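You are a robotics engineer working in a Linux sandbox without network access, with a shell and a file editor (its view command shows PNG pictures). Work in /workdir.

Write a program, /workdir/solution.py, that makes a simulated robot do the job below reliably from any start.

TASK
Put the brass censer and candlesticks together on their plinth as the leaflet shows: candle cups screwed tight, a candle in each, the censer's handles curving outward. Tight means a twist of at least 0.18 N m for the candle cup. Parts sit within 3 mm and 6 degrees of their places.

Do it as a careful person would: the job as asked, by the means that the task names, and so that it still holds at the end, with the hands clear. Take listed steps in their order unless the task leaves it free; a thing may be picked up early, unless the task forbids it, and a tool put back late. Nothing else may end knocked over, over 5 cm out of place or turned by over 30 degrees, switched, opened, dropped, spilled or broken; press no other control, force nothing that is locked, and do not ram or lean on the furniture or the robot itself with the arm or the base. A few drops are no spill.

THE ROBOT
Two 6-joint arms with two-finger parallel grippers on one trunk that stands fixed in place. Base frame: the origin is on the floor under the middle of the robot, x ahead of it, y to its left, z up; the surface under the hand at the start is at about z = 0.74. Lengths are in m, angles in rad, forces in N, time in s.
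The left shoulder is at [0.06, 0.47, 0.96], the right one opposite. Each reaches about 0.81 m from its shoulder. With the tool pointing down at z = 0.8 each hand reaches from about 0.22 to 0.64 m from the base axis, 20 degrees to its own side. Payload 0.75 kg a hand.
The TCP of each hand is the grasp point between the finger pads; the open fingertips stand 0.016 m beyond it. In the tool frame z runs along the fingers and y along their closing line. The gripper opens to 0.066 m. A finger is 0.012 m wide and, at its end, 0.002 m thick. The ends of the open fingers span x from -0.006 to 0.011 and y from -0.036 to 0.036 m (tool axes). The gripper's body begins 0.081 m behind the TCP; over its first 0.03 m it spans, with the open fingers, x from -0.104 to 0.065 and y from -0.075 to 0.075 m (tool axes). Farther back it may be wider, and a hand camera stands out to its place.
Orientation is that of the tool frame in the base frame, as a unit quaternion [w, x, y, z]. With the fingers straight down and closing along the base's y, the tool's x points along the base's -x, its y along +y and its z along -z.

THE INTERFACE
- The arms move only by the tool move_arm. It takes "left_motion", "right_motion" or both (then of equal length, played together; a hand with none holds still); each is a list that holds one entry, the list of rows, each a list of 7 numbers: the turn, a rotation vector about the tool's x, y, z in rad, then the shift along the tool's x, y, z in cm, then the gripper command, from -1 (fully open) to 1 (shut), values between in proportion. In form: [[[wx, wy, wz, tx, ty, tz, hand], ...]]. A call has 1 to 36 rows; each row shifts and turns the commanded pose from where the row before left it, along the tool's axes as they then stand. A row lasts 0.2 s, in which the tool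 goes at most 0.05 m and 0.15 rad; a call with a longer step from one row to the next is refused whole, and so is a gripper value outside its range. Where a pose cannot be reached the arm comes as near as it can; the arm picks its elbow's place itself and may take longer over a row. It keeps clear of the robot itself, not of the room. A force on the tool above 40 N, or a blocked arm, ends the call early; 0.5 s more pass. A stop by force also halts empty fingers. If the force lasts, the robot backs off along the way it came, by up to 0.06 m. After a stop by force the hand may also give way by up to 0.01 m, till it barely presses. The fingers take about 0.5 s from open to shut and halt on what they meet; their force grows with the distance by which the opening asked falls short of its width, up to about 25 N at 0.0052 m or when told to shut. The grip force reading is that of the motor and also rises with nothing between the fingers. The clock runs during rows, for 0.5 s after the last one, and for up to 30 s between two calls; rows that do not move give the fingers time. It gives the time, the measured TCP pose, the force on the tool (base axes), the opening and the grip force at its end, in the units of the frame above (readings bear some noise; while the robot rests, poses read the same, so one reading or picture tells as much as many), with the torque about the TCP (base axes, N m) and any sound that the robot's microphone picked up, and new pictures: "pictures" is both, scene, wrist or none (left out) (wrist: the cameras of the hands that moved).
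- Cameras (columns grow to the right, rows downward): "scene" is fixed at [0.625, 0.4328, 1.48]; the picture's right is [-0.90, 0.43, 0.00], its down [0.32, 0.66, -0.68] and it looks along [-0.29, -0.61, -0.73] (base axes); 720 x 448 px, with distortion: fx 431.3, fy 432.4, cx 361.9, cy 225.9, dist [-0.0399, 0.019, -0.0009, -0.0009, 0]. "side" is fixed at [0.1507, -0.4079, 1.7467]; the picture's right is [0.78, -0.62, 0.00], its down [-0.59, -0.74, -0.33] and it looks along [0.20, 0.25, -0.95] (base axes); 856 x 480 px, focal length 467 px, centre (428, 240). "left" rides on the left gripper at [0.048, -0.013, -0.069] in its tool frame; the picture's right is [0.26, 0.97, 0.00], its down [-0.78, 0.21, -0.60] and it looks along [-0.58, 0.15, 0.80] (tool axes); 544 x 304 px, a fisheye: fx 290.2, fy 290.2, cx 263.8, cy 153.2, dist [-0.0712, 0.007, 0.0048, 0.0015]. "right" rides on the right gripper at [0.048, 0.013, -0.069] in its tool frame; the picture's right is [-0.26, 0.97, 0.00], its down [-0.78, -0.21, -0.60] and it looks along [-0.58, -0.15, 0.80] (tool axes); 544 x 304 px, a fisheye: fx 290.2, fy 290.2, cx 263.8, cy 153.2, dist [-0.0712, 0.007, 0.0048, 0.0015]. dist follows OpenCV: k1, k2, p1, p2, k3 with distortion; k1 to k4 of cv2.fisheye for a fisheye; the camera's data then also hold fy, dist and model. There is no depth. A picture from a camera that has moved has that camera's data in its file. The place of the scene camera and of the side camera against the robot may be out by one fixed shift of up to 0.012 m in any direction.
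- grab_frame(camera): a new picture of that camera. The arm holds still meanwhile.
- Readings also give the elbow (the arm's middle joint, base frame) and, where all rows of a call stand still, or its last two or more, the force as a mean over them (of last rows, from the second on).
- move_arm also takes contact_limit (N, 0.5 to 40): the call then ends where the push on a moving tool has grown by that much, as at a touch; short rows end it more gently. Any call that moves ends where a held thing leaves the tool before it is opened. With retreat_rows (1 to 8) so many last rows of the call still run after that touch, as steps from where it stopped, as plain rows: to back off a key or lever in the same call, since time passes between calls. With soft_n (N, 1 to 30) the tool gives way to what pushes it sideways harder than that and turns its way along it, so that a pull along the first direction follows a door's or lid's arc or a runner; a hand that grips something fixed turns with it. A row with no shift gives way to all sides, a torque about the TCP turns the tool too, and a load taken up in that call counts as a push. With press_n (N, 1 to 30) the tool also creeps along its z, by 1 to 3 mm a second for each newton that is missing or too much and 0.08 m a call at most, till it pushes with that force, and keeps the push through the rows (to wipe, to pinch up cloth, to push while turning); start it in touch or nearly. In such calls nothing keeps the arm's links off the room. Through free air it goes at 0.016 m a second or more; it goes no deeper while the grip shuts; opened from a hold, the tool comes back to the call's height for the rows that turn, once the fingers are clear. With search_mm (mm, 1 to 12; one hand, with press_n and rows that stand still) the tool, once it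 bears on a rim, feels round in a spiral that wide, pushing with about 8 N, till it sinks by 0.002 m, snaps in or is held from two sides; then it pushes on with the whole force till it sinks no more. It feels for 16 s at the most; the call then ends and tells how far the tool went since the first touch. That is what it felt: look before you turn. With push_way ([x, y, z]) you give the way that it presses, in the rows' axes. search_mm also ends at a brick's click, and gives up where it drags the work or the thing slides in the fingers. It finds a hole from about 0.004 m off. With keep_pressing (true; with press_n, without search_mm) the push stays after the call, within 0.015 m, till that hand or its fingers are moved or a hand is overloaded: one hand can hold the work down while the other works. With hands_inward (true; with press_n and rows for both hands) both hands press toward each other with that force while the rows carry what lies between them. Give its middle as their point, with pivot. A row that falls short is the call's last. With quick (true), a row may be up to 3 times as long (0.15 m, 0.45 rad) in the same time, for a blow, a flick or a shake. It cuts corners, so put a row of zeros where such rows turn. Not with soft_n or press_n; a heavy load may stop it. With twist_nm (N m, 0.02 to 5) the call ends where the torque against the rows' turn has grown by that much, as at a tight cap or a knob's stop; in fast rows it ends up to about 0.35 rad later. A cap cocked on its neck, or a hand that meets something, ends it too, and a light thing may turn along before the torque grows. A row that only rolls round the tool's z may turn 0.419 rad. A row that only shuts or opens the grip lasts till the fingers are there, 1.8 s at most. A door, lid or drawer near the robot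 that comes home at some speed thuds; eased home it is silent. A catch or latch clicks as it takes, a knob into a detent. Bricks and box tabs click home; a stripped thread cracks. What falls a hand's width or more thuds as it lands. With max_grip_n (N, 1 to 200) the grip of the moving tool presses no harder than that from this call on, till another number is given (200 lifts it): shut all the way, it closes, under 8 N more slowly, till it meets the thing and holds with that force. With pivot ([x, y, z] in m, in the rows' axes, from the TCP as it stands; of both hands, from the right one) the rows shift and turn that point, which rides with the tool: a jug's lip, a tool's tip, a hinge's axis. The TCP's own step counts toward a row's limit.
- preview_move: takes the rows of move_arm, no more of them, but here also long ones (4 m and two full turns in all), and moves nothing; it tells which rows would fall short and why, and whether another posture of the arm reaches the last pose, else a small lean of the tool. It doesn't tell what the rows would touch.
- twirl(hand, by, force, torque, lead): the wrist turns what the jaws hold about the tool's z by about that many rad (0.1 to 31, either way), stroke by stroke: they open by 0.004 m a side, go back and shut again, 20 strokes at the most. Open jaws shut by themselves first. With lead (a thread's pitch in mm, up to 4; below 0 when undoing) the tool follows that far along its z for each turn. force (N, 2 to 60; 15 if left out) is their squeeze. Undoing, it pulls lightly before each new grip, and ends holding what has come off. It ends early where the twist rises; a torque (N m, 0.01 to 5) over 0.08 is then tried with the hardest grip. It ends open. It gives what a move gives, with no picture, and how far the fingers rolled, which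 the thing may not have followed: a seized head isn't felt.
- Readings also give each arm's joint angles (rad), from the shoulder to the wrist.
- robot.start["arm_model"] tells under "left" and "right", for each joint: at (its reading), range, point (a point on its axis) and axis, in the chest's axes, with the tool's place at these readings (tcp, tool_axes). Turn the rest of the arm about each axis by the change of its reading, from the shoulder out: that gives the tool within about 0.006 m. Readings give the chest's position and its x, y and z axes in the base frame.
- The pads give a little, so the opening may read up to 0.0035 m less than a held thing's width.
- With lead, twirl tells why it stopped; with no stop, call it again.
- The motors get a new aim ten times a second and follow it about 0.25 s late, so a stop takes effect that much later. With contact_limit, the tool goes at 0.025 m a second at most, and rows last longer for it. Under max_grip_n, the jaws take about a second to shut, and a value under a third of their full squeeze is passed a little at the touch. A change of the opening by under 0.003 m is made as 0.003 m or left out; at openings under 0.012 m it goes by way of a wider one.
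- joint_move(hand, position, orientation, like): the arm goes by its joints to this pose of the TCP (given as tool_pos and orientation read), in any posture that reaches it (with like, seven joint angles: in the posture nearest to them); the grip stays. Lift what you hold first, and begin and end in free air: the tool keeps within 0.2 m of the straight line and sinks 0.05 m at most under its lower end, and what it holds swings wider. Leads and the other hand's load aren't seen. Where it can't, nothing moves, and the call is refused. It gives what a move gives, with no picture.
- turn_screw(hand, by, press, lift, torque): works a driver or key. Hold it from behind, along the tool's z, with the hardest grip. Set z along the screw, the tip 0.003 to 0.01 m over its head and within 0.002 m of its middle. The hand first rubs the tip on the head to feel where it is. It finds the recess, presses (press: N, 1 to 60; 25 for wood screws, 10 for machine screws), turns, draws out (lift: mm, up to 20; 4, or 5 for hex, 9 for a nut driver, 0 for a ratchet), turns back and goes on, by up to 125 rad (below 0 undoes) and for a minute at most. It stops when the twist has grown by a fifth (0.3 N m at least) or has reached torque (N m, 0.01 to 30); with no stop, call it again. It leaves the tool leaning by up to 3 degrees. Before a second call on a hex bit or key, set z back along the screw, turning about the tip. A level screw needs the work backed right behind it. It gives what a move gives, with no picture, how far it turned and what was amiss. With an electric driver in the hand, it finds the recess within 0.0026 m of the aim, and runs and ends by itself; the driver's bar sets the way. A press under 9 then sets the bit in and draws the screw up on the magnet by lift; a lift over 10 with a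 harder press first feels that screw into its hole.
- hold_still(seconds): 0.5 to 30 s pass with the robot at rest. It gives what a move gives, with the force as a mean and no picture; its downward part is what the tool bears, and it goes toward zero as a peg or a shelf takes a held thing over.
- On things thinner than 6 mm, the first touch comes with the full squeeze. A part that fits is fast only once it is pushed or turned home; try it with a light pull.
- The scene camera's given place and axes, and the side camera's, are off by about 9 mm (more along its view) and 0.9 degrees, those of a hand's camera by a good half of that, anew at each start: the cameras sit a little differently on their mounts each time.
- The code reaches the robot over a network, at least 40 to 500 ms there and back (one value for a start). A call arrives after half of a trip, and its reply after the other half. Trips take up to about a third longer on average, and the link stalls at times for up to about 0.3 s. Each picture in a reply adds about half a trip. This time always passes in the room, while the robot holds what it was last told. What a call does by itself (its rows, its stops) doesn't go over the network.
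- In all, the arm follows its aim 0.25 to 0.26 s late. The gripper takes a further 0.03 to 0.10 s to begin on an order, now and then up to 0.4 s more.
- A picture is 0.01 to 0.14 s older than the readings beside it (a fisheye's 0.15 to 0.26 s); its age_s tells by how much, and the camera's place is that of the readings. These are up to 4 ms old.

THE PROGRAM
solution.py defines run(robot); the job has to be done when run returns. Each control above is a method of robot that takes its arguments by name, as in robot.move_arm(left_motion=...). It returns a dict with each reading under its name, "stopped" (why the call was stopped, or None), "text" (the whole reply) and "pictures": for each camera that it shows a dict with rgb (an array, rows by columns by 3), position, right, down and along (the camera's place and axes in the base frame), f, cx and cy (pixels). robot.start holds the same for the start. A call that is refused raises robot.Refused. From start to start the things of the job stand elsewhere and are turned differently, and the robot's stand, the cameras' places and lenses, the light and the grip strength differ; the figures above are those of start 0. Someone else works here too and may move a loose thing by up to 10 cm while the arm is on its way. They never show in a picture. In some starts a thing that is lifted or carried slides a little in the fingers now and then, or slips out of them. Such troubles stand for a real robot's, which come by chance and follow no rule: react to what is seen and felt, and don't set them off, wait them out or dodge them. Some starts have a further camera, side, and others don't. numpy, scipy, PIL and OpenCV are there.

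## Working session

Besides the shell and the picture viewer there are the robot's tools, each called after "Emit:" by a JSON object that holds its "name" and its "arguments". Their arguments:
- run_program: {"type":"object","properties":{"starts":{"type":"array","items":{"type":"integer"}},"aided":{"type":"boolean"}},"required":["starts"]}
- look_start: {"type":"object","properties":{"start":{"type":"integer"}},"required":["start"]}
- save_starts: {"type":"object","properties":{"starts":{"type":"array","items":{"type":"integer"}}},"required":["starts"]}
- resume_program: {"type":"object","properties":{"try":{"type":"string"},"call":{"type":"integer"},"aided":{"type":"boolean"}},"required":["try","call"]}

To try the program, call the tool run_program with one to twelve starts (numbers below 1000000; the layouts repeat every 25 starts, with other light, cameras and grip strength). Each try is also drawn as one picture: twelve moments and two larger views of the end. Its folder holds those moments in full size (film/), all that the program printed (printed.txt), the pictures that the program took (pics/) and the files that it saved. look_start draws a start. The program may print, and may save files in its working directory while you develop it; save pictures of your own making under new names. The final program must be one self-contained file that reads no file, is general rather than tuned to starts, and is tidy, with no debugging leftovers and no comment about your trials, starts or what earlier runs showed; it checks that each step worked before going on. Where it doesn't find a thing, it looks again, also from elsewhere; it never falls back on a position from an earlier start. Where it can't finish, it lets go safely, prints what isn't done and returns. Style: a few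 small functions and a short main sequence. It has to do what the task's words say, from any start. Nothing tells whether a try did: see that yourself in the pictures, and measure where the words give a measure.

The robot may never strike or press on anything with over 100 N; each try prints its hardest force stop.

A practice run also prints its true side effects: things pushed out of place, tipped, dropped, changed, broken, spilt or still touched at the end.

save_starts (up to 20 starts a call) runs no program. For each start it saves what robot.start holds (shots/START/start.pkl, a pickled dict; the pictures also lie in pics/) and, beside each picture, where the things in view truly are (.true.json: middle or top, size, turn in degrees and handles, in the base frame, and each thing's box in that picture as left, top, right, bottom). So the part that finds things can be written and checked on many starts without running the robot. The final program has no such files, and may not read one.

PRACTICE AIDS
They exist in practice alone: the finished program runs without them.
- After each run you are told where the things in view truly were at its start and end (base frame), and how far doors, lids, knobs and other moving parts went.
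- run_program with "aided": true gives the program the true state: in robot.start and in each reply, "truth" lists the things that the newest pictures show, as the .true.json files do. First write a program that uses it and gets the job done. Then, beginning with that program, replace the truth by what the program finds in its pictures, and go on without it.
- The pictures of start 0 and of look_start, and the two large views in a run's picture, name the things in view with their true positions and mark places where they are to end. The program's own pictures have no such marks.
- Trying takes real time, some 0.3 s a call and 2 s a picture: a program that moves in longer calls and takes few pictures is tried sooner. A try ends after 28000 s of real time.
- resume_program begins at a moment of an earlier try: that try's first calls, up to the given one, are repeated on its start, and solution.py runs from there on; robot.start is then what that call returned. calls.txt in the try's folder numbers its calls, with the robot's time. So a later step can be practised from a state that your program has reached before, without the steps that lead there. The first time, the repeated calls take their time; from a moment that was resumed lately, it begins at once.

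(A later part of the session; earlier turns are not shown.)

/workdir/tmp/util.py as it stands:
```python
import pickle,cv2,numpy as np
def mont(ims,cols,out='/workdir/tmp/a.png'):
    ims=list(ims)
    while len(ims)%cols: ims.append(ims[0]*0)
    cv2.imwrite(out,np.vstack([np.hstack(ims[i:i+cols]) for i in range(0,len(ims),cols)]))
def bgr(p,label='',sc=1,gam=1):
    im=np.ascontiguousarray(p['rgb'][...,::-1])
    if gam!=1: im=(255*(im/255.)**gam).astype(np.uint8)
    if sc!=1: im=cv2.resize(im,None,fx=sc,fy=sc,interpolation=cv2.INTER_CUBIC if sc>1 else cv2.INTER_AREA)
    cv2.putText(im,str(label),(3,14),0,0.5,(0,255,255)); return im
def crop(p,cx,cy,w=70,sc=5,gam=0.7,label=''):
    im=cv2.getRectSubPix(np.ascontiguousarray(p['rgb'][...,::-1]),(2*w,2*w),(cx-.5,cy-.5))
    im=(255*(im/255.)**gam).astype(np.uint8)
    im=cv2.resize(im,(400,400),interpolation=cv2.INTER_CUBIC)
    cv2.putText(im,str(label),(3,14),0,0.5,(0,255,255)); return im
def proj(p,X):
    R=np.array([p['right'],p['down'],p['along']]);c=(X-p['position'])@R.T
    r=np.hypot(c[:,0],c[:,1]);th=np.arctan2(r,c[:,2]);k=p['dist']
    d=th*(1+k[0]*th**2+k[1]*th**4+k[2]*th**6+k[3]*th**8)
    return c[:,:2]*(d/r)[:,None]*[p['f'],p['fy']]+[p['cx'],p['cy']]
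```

View /workdir/tmp/a.png

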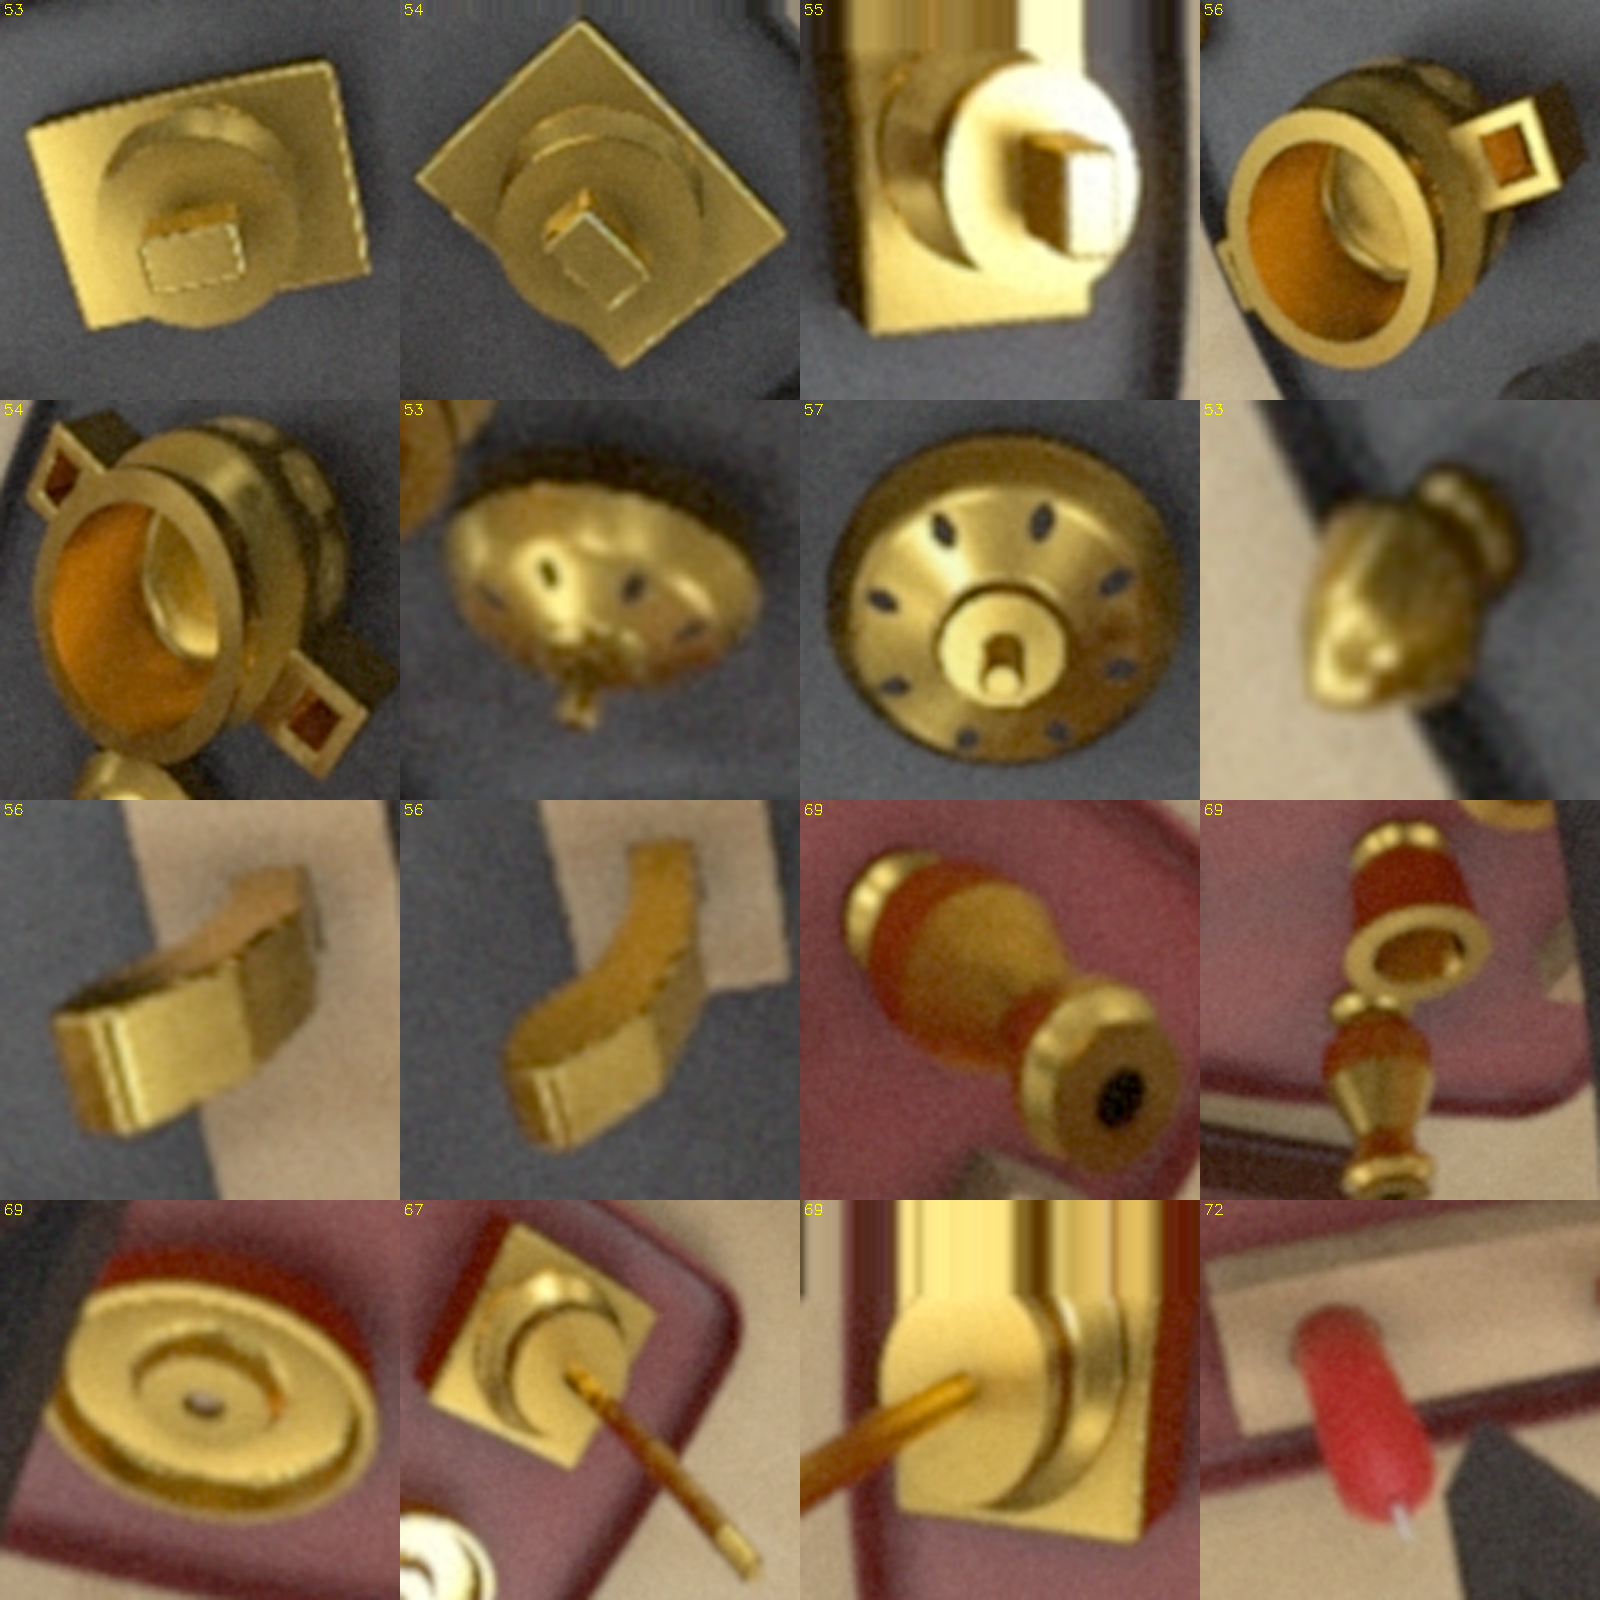

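View /workdir/tmp/b.png

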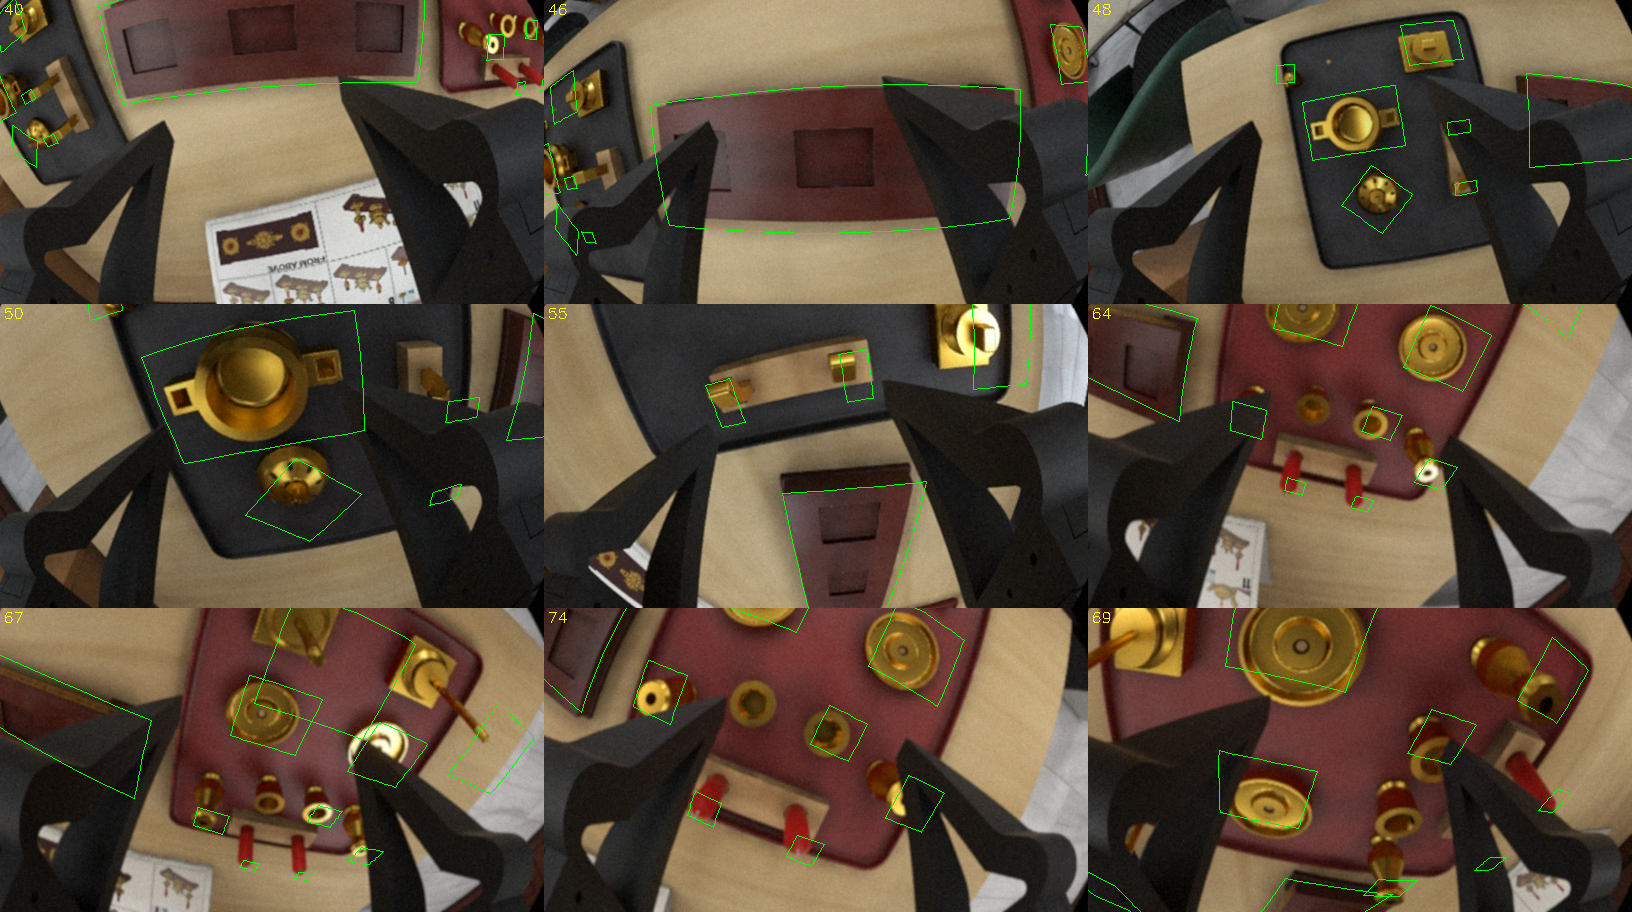

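```bash
cd /workdir && cat > tmp/k1.py <<'E'
import pickle,numpy as np
from scipy.spatial.transform import Rotation as Rot
np.set_printoptions(suppress=True,linewidth=200,precision=2)
S=pickle.load(open('/workdir/shots/0/start.pkl','rb'))
L=pickle.load(open('/workdir/runs/003_start0/log.pkl','rb'))
J=[0,1,3,4,5,6]
def fk(h,q,jac=False):
    m=S['arm_model'][h];T=np.eye(4);A=[];P=[]
    for k,j in enumerate(J):
        a=np.array(m['axis'][j]);a/=np.linalg.norm(a);p=np.array(m['point'][j])+S['chest position']
        A.append(T[:3,:3]@a);P.append(T[:3,:3]@p+T[:3,3])
        R=Rot.from_rotvec(a*(q[k]-m['at'][j])).as_matrix();E=np.eye(4);E[:3,:3]=R;E[:3,3]=p-R@p;T=T@E
    E=np.eye(4);E[:3,:3]=Rot.from_matrix(np.array(m['tool_axes']).T).as_matrix();E[:3,3]=np.array(m['tcp'])+S['chest position'];T=T@E
    if jac: return T,np.vstack([np.cross(A,T[:3,3]-np.array(P)).T,np.array(A).T])
    return T
def ik(h,p,R,q):
    q=q.copy()
    for i in range(20):
        T,Jm=fk(h,q,True);q+=np.linalg.solve(Jm,np.r_[p-T[:3,3],Rot.from_matrix(R@T[:3,:3].T).as_rotvec()])
    return q
for i,r in enumerate(L[:63]):
    h=r['hand'];q=np.array(r[h+'_joint angles'])[J];T,Jm=fk(h,q,True)
    qc=ik(h,*r['cmd'],q)
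    tau=Jm.T@np.r_[r[h+'_mean force'],r[h+'_moment']]
    print(i,(T[:3,3]-r[h+'_tool_pos'])*1000,((q-qc)*1000).round(0),tau)
for s in (1,2,3):
    m=pickle.load(open(f'/workdir/shots/{s}/start.pkl','rb'))
    print(m['arm_model']['right']['point'][1],m['arm_model']['left']['point'][1],[(k,p['f'],p['cx'],p['cy'],p.get('model'),p['rgb'].shape) for k,p in m['pictures'].items()])
from collections import Counter
o=[]
for s in range(40):
    m=pickle.load(open(f'/workdir/shots/{s}/start.pkl','rb'));p=m['pictures']['right']
    q=m['right_orientation'];R=Rot.from_quat([*q[1:],q[0]]).as_matrix()
    o.append([p['f'],p['cx'],p['cy'],*(R.T@(p['position']-m['right_tool_pos'])*1000),*(R.T@p['along']),p['rgb'].shape[1]])
print(np.min(o,0),np.max(o,0))
E
python3 tmp/k1.py
```

```text
0 [0.79 0.11 0.52] [ -1.  -7. -15.   3.   9.  -2.] [-0.25 -1.48 -1.65 -0.03 -0.07  0.01]
1 [ 0.46 -0.07  0.35] [ -1.  -7. -13.   3.   9.  -2.] [-0.18 -1.59 -1.6  -0.03 -0.01 -0.02]
2 [ 0.13 -0.35  0.18] [ -1.  -7. -11.   3.   9.  -2.] [-0.16 -1.44 -1.39 -0.03  0.04 -0.03]
3 [ 0.32 -0.25 -0.25] [ -1.  -5. -11.   3.   9.  -2.] [-0.17 -1.3  -1.07  0.    0.18  0.  ]
4 [ 0.13 -0.18  0.3 ] [-0. -8. -5.  3.  2. -1.] [ 0.1  -0.73  0.36  0.15  0.75  0.04]
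5 [ 0.12 -0.19 -0.23] [ 1. -9. -2.  3.  1.  0.] [ 0.02 -0.55  0.57  0.14  0.81  0.06]
6 [-0.    0.2  -0.42] [ 2. -8.  2.  3. -0.  1.] [0.18 0.62 3.15 0.19 1.68 0.05]
7 [ 0.56 -0.06 -0.29] [ 2. -9.  3.  3. -1.  1.] [0.19 0.36 2.63 0.18 1.5  0.04]
8 [ 0.6   0.14 -0.05] [ -0. -10.   5.   3.  -2.  -1.] [0.19 0.71 3.67 0.16 2.   0.02]
9 [ 0.2   0.04 -0.25] [  1. -12.   9.   3.  -3.   0.] [0.14 0.69 3.35 0.16 1.81 0.02]
10 [ 0.18 -0.06  0.31] [ -0. -10.   3.   3.   0.  -1.] [0.16 0.39 2.86 0.19 1.63 0.05]
11 [ 0.08 -0.16  0.21] [-1. -7. -1.  3.  1. -2.] [-0.18  0.02  1.23 -0.01  0.82  0.03]
12 [ 0.08 -0.16  0.21] [-3. -4. -4.  3.  2. -4.] [-0.06 -0.14  0.92 -0.    0.72 -0.02]
13 [ 0.16 -0.17 -0.32] [-4.  0. -8.  3.  3. -5.] [-0.21 -0.74 -1.15 -0.05 -0.3   0.04]
14 [ 0.25  0.4  -0.12] [ -2.   3. -11.   3.   4.  -4.] [-0.14 -0.78 -1.88 -0.02 -0.91 -0.01]
15 [ 0.06 -0.04  0.32] [-3.  4. -9.  3.  4. -4.] [-0.23 -0.77 -2.69 -0.11 -1.2  -0.01]
16 [0.3  0.25 0.24] [-4.  2. -6.  3.  2. -5.] [-0.27 -0.57 -1.6  -0.14 -0.64 -0.02]
17 [0.56 0.29 0.44] [-4.  1. -4.  3.  1. -5.] [-0.21 -0.33 -1.2  -0.05 -0.45  0.03]
18 [ 0.63 -0.11  0.64] [-4. -1. -2.  2.  1. -5.] [-0.22 -0.15 -0.15 -0.12  0.12 -0.03]
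19 [0.39 0.03 0.54] [-4. -2. -0.  2.  1. -5.] [-0.22  0.16  0.9  -0.07  0.61 -0.02]
20 [0.17 0.09 0.04] [-4. -3.  2.  2.  0. -6.] [-0.21  0.58  2.26 -0.11  1.24 -0.03]
21 [ 0.47 -0.24 -0.41] [-4. -3.  3.  2. -0. -5.] [-0.29  0.64  2.65 -0.12  1.4   0.  ]
22 [ 0.27 -0.44 -0.61] [-2. -1.  1.  2.  0. -3.] [0.01 0.26 1.4  0.05 0.77 0.01]
23 [ 0.19 -0.2  -0.61] [-2.  0. -1.  2.  1. -1.] [ 0.22 -0.53 -0.91  0.19 -0.12  0.03]
24 [ 0.44 -0.14 -0.31] [-2.  1. -3.  2.  1. -1.] [ 0.12 -0.48 -1.22  0.11 -0.55  0.03]
25 [ 0.58 -0.18 -0.11] [-1.  3. -5.  2.  1. -0.] [ 0.25 -0.43 -1.23  0.19 -0.58 -0.  ]
26 [ 0.32 -0.22 -0.29] [ 1.  4. -6.  2.  2.  2.] [ 0.19 -0.32 -1.06  0.12 -0.51  0.02]
27 [ 0.43  0.31 -0.19] [ 1.  6. -8.  2.  2. -0.] [ 0.21 -0.87 -2.64  0.11 -1.13 -0.01]
28 [0.11 0.14 0.07] [ 1.  5. -4.  2. -1. -0.] [-0.01 -0.2  -1.07 -0.02 -0.66 -0.02]
29 [0.11 0.14 0.07] [ 1.  6. -1.  2. -4. -0.] [ 0.02  0.22 -0.29  0.   -0.56 -0.  ]
30 [-0.19 -0.14 -0.32] [ 1.  7.  1.  2. -3. -0.] [ 0.07  0.71  0.46  0.04 -0.29  0.01]
31 [0.51 0.37 0.34] [ 1.  8.  1.  2. -4. -0.] [0.06 1.15 1.46 0.05 0.13 0.01]
32 [0.21 0.19 0.05] [ 1.  9.  3.  2. -3. -0.] [0.19 1.42 1.91 0.13 0.24 0.01]
33 [-0.18  0.15 -0.17] [ 1. 11.  4.  2. -4. -0.] [ 0.11  1.26  1.14  0.11 -0.15  0.04]
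34 [-0.28  0.15 -0.47] [ 1.  9.  2.  2. -1. -0.] [ 0.2   1.08  0.7   0.16 -0.2   0.04]
35 [ 0.12 -0.3  -0.57] [-1.  8. -0.  2.  0. -0.] [ 0.23  0.12 -1.21  0.13 -0.6   0.02]
36 [ 0.47 -0.26  0.07] [-1.  5. -1.  2. -0. -0.] [ 0.14 -0.61 -2.98  0.12 -1.4   0.04]
37 [ 0.57 -0.16  0.27] [-1.  4. -3.  2.  3. -0.] [ 0.09 -0.66 -2.61  0.14 -1.15  0.05]
38 [ 0.06 -0.27 -0.1 ] [-1.  3. -4.  2.  3. -2.] [ 0.12 -0.7  -2.18  0.14 -0.83  0.06]
39 [ 0.45 -0.    0.3 ] [-1.  2. -6.  2.  1. -2.] [ 0.09 -1.09 -2.85  0.03 -1.08  0.01]
40 [-0.21  0.48  0.55] [-3. -8.  9.  2. -5. -4.] [-0.09  1.39  4.35  0.02  2.62  0.  ]
41 [ 0.03 -0.39 -0.22] [ -2.  -4. -10.  -2.   7.   3.] [-0.09 -2.11 -2.14  0.01 -0.47  0.03]
42 [ 0.12 -0.1  -0.47] [  0.   0. -16.  -4.  13.  10.] [-0.01 -1.63 -0.81 -0.11  0.27 -0.04]
43 [ 0.19  0.15 -0.16] [  0.  -6. -10.  -6.   7.   5.] [-0.14 -2.3  -2.05  0.05 -0.38  0.03]
44 [-0.62 -0.26 -0.6 ] [ 4. 23. -4. -2.  2. 10.] [ 0.14  0.13 -3.85  0.04 -2.3  -0.  ]
45 [0.32 0.18 0.25] [ -1.   5. -18.  -7.  12.   7.] [-0.15  1.67  4.72  0.09  3.57  0.1 ]
46 [ 0.83 -0.46 -0.01] [ 3. 31. -9. -6. -2.  4.] [-0.62 -0.6  -4.66  0.08 -3.92 -0.02]
47 [ 0.17  0.17 -0.03] [ 6.  3.  7. -8. -4.  0.] [ 0.72  1.73  2.87 -0.31  1.55  0.06]
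48 [ 0.35 -0.06 -0.62] [ 2. 20.  2.  9. -5. -1.] [ 0.23  0.2  -3.31  0.15 -1.97 -0.01]
49 [0.19 0.13 0.46] [-1. 19. -8.  8.  2. -5.] [ 0.23 -0.33 -2.98  0.03 -1.57  0.02]
50 [ 0.16  0.29 -0.24] [ 1. 25. -3. 14. -4. -5.] [ 0.23  0.29 -3.4   0.01 -1.98 -0.03]
51 [-0.05 -0.31 -0.34] [ -3.   1.  -4.  13.   3. -12.] [-0.06 -1.05 -2.47  0.04 -0.83  0.02]
52 [ 0.5  -0.02 -0.09] [-1. -7.  4. 11. -3.  2.] [-0.43  0.77  3.98  0.07  2.03  0.05]
53 [ 0.13  0.12 -0.07] [ 4. 14. -8.  9.  7.  1.] [-0.11 -0.07 -3.08 -0.13 -1.59 -0.04]
54 [0.67 0.26 0.14] [ 4.  9. -5.  4.  1.  9.] [-0.18  0.09 -2.04  0.12 -1.12  0.13]
55 [ 0.05  0.23 -0.26] [ -2. -13.  11.  11.  -2.  -6.] [ 0.25  0.69  3.59 -0.01  1.77 -0.03]
56 [-0.21 -0.38  0.09] [ -3.  20.  -8.  10.   4. -15.] [ 0.08  0.07 -3.61 -0.07 -2.39 -0.08]
57 [ 0.48 -0.62  0.23] [ 1. -7.  4.  9. -1. -4.] [0.05 0.92 4.08 0.1  2.08 0.04]
58 [ 0.52 -0.3   0.22] [  2.  21.  -3.  21.  -0. -14.] [ 0.06  0.14 -3.24 -0.01 -1.74 -0.03]
59 [0.29 0.2  0.21] [ -4. -10.  14.   7.  -6.   1.] [0.11 1.19 2.94 0.13 0.96 0.02]
60 [ 0.39 -0.25  0.38] [ -4. -10.   8.   3.   1.   1.] [-0.48  1.59  4.55  0.13  2.68  0.06]
61 [-0.59  0.33 -0.06] [-3.  1. -3. -0.  3. -0.] [-0.38  2.72  5.41  0.2   4.2  -0.01]
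62 [ 0.07 -0.22  0.07] [ 1. 11. -3. -2. -2.  6.] [ 0.19 -0.24 -3.63 -0.02 -2.53 -0.03]
[0.06, -0.47, 0.0] [0.06, 0.47, 0.0] [('scene', 450.1, 361.9, 225.9, 'radial', (448, 720, 3)), ('right', 290.2, 263.8, 153.2, 'fisheye', (304, 544, 3)), ('left', 290.2, 263.8, 153.2, 'fisheye', (304, 544, 3)), ('side', 562.5, 428.0, 240.0, None, (480, 856, 3))]
[0.06, -0.47, 0.0] [0.06, 0.47, 0.0] [('scene', 567.9, 361.9, 225.9, 'radial', (448, 720, 3)), ('right', 290.2, 263.8, 153.2, 'fisheye', (304, 544, 3)), ('left', 290.2, 263.8, 153.2, 'fisheye', (304, 544, 3)), ('side', 593.3, 428.0, 240.0, None, (480, 856, 3))]
[0.06, -0.47, 0.0] [0.06, 0.47, 0.0] [('scene', 441.4, 361.9, 225.9, 'radial', (448, 720, 3)), ('right', 290.2, 263.8, 153.2, 'fisheye', (304, 544, 3)), ('left', 290.2, 263.8, 153.2, 'fisheye', (304, 544, 3)), ('side', 482.9, 428.0, 240.0, None, (480, 856, 3))]
[290.2  263.8  153.2   46.47  11.36 -69.13  -0.58  -0.16   0.8  544.  ] [290.2  263.8  153.2   49.29  14.   -68.47  -0.58  -0.15   0.8  544.  ]
```

```bash
cd /workdir
cat > tmp/base0.py <<'E'
import numpy as np, pickle, time
from scipy.spatial.transform import Rotation as Rot
np.set_printoptions(suppress=True,linewidth=200,precision=2)
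DOWN=np.diag([-1.,1,-1]);J=[0,1,3,4,5,6]
LOG=[]
def frame(R=None,p=(0,0,0)):
    T=np.eye(4);T[:3,3]=p
    if R is not None:T[:3,:3]=R
    return T
def pose(r,h):
    q=r[h+'_orientation']
    return frame(Rot.from_quat([*q[1:],q[0]]).as_matrix(),r[h+'_tool_pos'])
def ori(yaw,pitch=0):
    return Rot.from_euler('z',yaw,degrees=True).as_matrix()@Rot.from_euler('y',-pitch,degrees=True).as_matrix()@DOWN
def diff(A,B): return np.r_[A[:3,3]-B[:3,3],Rot.from_matrix(A[:3,:3]@B[:3,:3].T).as_rotvec()]
def add(T,d): return frame(Rot.from_rotvec(d[3:]).as_matrix()@T[:3,:3],T[:3,3]+d[:3])
class Arm:
    def __init__(s,robot,h):
        s.robot=robot;s.h=h;s.cmd=pose(robot.start,h);s.g=-1;s.m=robot.start['arm_model'][h];s.c=np.array(robot.start['chest position']);s.r=robot.start
    @property
    def q(s): return np.array(s.r[s.h+'_joint angles'])[J]
    @property
    def T(s): return pose(s.r,s.h)
    def fk(s,q):
        m=s.m;T=np.eye(4);A=[];P=[]
        for k,j in enumerate(J):
            a=np.array(m['axis'][j]);a/=np.linalg.norm(a);p=np.array(m['point'][j])+s.c
            A.append(T[:3,:3]@a);P.append(T[:3,:3]@p+T[:3,3])
            R=Rot.from_rotvec(a*(q[k]-m['at'][j])).as_matrix();T=T@frame(R,p-R@p)
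        T=T@frame(Rot.from_matrix(np.array(m['tool_axes']).T).as_matrix(),np.array(m['tcp'])+s.c)
        return T,np.vstack([np.cross(A,T[:3,3]-np.array(P)).T,np.array(A).T])
    def ik(s,G,q):
        q=q.copy()
        for i in range(40):
            T,Jm=s.fk(q);e=diff(G,T)
            if abs(e).max()<1e-6: return q
            d=np.linalg.solve(Jm.T@Jm+1e-6*np.eye(6),Jm.T@e);q+=d/max(1,abs(d).max()/0.3)
        return None
    def play(s,poses,tag='',**kw):
        rows=[];C=s.cmd
        for T in poses:
            D=np.linalg.inv(C)@T;rows.append([*Rot.from_matrix(D[:3,:3]).as_rotvec(),*(100*D[:3,3]),s.g]);C=T
        for k in range(0,len(rows),36):
            kk=dict(kw)
            if k+36<len(rows): kk.pop('pictures',None)
            s.r=r=s.robot.move_arm(**{s.h+'_motion':[[[float(x) for x in q] for q in rows[k:k+36]]]},**kk)
            if r['stopped']: break
        s.cmd=C
        if r['stopped']:
            print('STOP',len(LOG),r['stopped']);s.cmd=s.T
        LOG.append(dict(r,hand=s.h,cmd=C,tag=tag))
        return r
    def go(s,G,rest=2,**kw):
        d=diff(G,s.cmd);q=s.q;us=np.linspace(0,1,21);cost=[0]
        for u in us[1:]:
            q2=s.ik(add(s.cmd,d*u),q)
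            lim=np.array(s.m['range'])[J]
            if q2 is None or (q2<lim[:,0]).any() or (q2>lim[:,1]).any(): print('unreachable',G[:3,3]);return
            cost.append(cost[-1]+max(abs(q2-q)[:3].max()/0.09,np.linalg.norm(d[:3])/20/0.03,np.linalg.norm(d[3:])/20/0.095,1e-9));q=q2
        n=int(np.ceil(cost[-1]));t=np.arange(1,n+1)/n
        u=np.interp((3*t**2-2*t**3)*cost[-1],cost,us)
        return s.play([add(s.cmd,d*x) for x in u]+[G]*rest,**kw)
E
cat tmp/base0.py > solution.py; cat >> solution.py <<'E'
def run(robot):
    t0=time.time()
    R=Arm(robot,'right');L=Arm(robot,'left')
    def V(A,lst):
        for p,y,t in lst:
            r=A.go(frame(ori(y,t),p),pictures='wrist',tag='view')
            if r: print(len(LOG)-1,p,y,t,diff(A.T,A.cmd)*1000,A.q)
    V(L,[([0.4,0.12,1.0],-30,-30),([0.42,0.12,0.92],-30,-20),([0.32,0.184,0.88],-40,0),([0.32,0.184,0.88],-130,0),([0.317,0.074,0.88],-10,0),([0.35,0.13,0.89],-90,-15),([0.404,0.18,0.88],-90,0),([0.404,0.18,0.8],-90,0),([0.404,0.18,0.88],-90,0),
       ([0.48,0.147,0.84],-50,0),([0.497,0.2,0.83],-90,0),([0.497,0.2,0.83],0,0),([0.543,0.15,0.84],-20,0),([0.46,0.28,0.84],-90,20),([0.46,0.26,0.79],-90,45),([0.5,0.25,0.79],-90,50),([0.404,0.24,0.785],-90,50),([0.35,0.28,0.80],-100,45),([0.38,0.3,0.9],-90,20),([0.35,0.35,1.0],-30,0)])
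    V(R,[([0.42,-0.1,0.92],60,0),([0.42,-0.05,0.86],70,30),([0.48,-0.0,0.80],80,48),([0.40,0.0,0.80],90,50),([0.33,-0.02,0.81],90,48),([0.42,-0.1,0.92],60,0),([0.44,-0.19,0.98],0,-30),([0.44,-0.19,0.98],80,-30),([0.454,-0.192,0.81],80,0),([0.454,-0.192,0.81],170,0),([0.454,-0.192,0.81],-10,0),([0.454,-0.192,0.81],-100,0),
       ([0.435,-0.3,0.81],-100,0),([0.435,-0.3,0.81],-10,0),([0.36,-0.25,0.8],0,30),([0.42,-0.33,0.88],-90,20),([0.40,-0.40,0.81],-90,48),([0.33,-0.39,0.79],-90,50),([0.33,-0.39,0.88],-60,20),([0.36,-0.45,0.83],0,35),([0.36,-0.45,0.87],0,20),([0.39,-0.55,0.82],-3,0),([0.39,-0.55,0.82],-93,0),([0.39,-0.55,0.82],50,0),([0.473,-0.543,0.83],0,0),([0.473,-0.543,0.81],-70,0),([0.47,-0.6,0.86],30,0),([0.47,-0.60,0.795],90,48),([0.39,-0.66,0.795],90,48),([0.32,-0.66,0.79],90,48),([0.32,-0.66,0.86],40,20),([0.319,-0.612,0.80],-30,0),([0.35,-0.5,0.9],0,0),([0.415,-0.449,0.83],90,0),([0.415,-0.449,0.83],0,0),([0.415,-0.449,0.83],-90,0)])
    print('t',time.time()-t0)
    rng=np.random.default_rng(0)
    for p in ([0.45,-0.19,0.88],[0.47,-0.08,0.9]):
        R.go(frame(ori(20),p),rest=4)
        q=R.ik(R.cmd,R.q)
        for j in (0,1,2,3,4,5):
            for dq in [10,20,30,40,30,20,10,0,-10,-20,-30,-40,-30,-20,-10,0]:
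                R.play([R.fk(q+np.eye(6)[j]*dq/1000*(0.5 if j==0 else 1))[0]]*2,tag=('hyst',j,dq))
    print('t',time.time()-t0)
    pickle.dump((robot.start,LOG),open('log.pkl','wb'))
E
```

```text
(no output)
```

Emit:
{"name": "run_program", "arguments": {"starts": [25]}}

```text
start 25: the program crashed; ended at 130 s after 56 calls; force stops 1, the hardest at 40 N; side effects: alt bowl is still touched; picture: runs/004_start25/film.png
truly, at the start (base frame, m): rosewood plinth middle [0.454, -0.192, 0.753], turned -100.0 degrees; candlestick foot middle [0.321, 0.184, 0.796], turned -92.0 degrees; candlestick stem middle [0.497, 0.201, 0.772], turned -92.0 degrees; drip pan middle [0.404, 0.18, 0.75], turned -92.0 degrees; red candle middle [0.543, 0.15, 0.777], turned -92.0 degrees; candlestick foot middle [0.317, 0.074, 0.796], turned -92.0 degrees; candlestick stem middle [0.491, 0.042, 0.772], turned -92.0 degrees; drip pan middle [0.4, 0.071, 0.75], turned -92.0 degrees; red candle middle [0.541, 0.09, 0.777], turned -92.0 degrees; censer pedestal middle [0.325, -0.451, 0.767], turned -93.0 degrees; censer bowl middle [0.39, -0.549, 0.769], turned -93.0 degrees; censer handle middle [0.415, -0.449, 0.776], turned -93.0 degrees; censer handle middle [0.475, -0.452, 0.776], turned -93.0 degrees; censer lid middle [0.474, -0.543, 0.765], turned -48.0 degrees; lotus bud finial middle [0.319, -0.612, 0.76], turned 78.0 degrees; candle cup middle [0.48, 0.147, 0.758], turned -92.0 degrees
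truly, at the end (base frame, m): rosewood plinth middle [0.454, -0.192, 0.753], turned -100.0 degrees; candlestick foot middle [0.321, 0.184, 0.796], turned -92.0 degrees; candlestick stem middle [0.497, 0.201, 0.772], turned -92.0 degrees; drip pan middle [0.404, 0.18, 0.75], turned -92.0 degrees; red candle middle [0.543, 0.15, 0.777], turned -92.0 degrees; candlestick foot middle [0.317, 0.074, 0.796], turned -92.0 degrees; candlestick stem middle [0.491, 0.042, 0.772], turned -92.0 degrees; drip pan middle [0.4, 0.071, 0.75], turned -92.0 degrees; red candle middle [0.541, 0.09, 0.777], turned -92.0 degrees; censer pedestal middle [0.326, -0.454, 0.767], turned -93.0 degrees; censer bowl middle [0.423, -0.604, 0.769], turned -94.0 degrees; censer handle middle [0.416, -0.451, 0.776], turned -93.0 degrees; censer handle middle [0.476, -0.454, 0.776], turned -93.0 degrees; censer lid middle [0.475, -0.546, 0.765], turned -48.0 degrees; lotus bud finial middle [0.321, -0.615, 0.76], turned 78.0 degrees; candle cup middle [0.48, 0.147, 0.758], turned -92.0 degrees
3   0.81]
28 [0.36, -0.25, 0.8] 0 30 [ 1.7  -0.1  -2.3  -6.31  1.62  0.38] [ 0.83  0.3   2.3  -1.17  0.41  1.89]
29 [0.42, -0.33, 0.88] -90 20 [-0.8   0.4   1.8   5.05 -2.05  4.67] [ 0.53  0.34  1.77 -0.32  1.23  2.23]
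30 [0.4, -0.4, 0.81] -90 48 [ 3.5   3.9   1.8  17.39 -6.89 -1.57] [ 0.57  0.58  1.86 -0.7   1.29  2.55]
31 [0.33, -0.39, 0.79] -90 50 [ 2.2   1.9  -2.3  -2.13  4.44 -0.51] [ 0.71  0.58  2.05 -0.66  1.25  2.74]
32 [0.33, -0.39, 0.88] -60 20 [ 1.2   2.7  -3.4  -4.15  5.6  -0.38] [ 0.54 -0.03  2.31 -0.45  0.92  1.87]
33 [0.36, -0.45, 0.83] 0 35 [  3.9    4.1    3.7    9.43 -13.03  -3.32] [ 0.12 -0.03  2.69 -2.72  0.15  2.83]
34 [0.36, -0.45, 0.87] 0 20 [  -3.9     2.7   -42.      7.89 -222.36    1.39] [ 0.11 -0.03  2.69 -2.58  0.1   2.68]
35 [0.39, -0.55, 0.82] -3 0 [  23.      9.8    -9.1     0.14 -301.41   19.82] [-0.24  0.21  2.28 -2.93 -0.36  2.75]
unreachable [ 0.39 -0.55  0.82]
unreachable [ 0.39 -0.55  0.82]
unreachable [ 0.47 -0.54  0.83]
unreachable [ 0.47 -0.54  0.81]
unreachable [ 0.47 -0.6   0.86]
unreachable [ 0.47 -0.6   0.8 ]
unreachable [ 0.39 -0.66  0.8 ]
unreachable [ 0.32 -0.66  0.79]
unreachable [ 0.32 -0.66  0.86]
unreachable [ 0.32 -0.61  0.8 ]
unreachable [ 0.35 -0.5   0.9 ]
unreachable [ 0.41 -0.45  0.83]
unreachable [ 0.41 -0.45  0.83]
unreachable [ 0.41 -0.45  0.83]
t 109.75260949134827
unreachable [ 0.45 -0.19  0.88]
STOP 54 stopped in row 2 (right hand): the force on the tool passed its limit at 40 N (the readings are from after the stop); the commanded pose is now the measured one
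Traceback (most recent call last):
  File "solution.py", line 81, in run
    R.play([R.fk(q+np.eye(6)[j]*dq/1000*(0.5 if j==0 else 1))[0]]*2,tag=('hyst',j,dq))
    ~~~~~~^^^^^^^^^^^^^^^^^^^^^^^^^^^^^^^^^^^^^^^^^^^^^^^^^^^^^^^^^^^^^^^^^^^^^^^^^^^^
  File "solution.py", line 46, in play
    s.r=r=s.robot.move_arm(**{s.h+'_motion':[[[float(x) for x in q] for q in rows[k:k+36]]]},**kk)
          ~~~~~~~~~~~~~~~~^^^^^^^^^^^^^^^^^^^^^^^^^^^^^^^^^^^^^^^^^^^^^^^^^^^^^^^^^^^^^^^^^^^^^^^^
Refused: row 1 steps farther than a row can; nothing moved
```

```bash
cd /workdir; ls runs
```

```text
003_start0
004_start25
```

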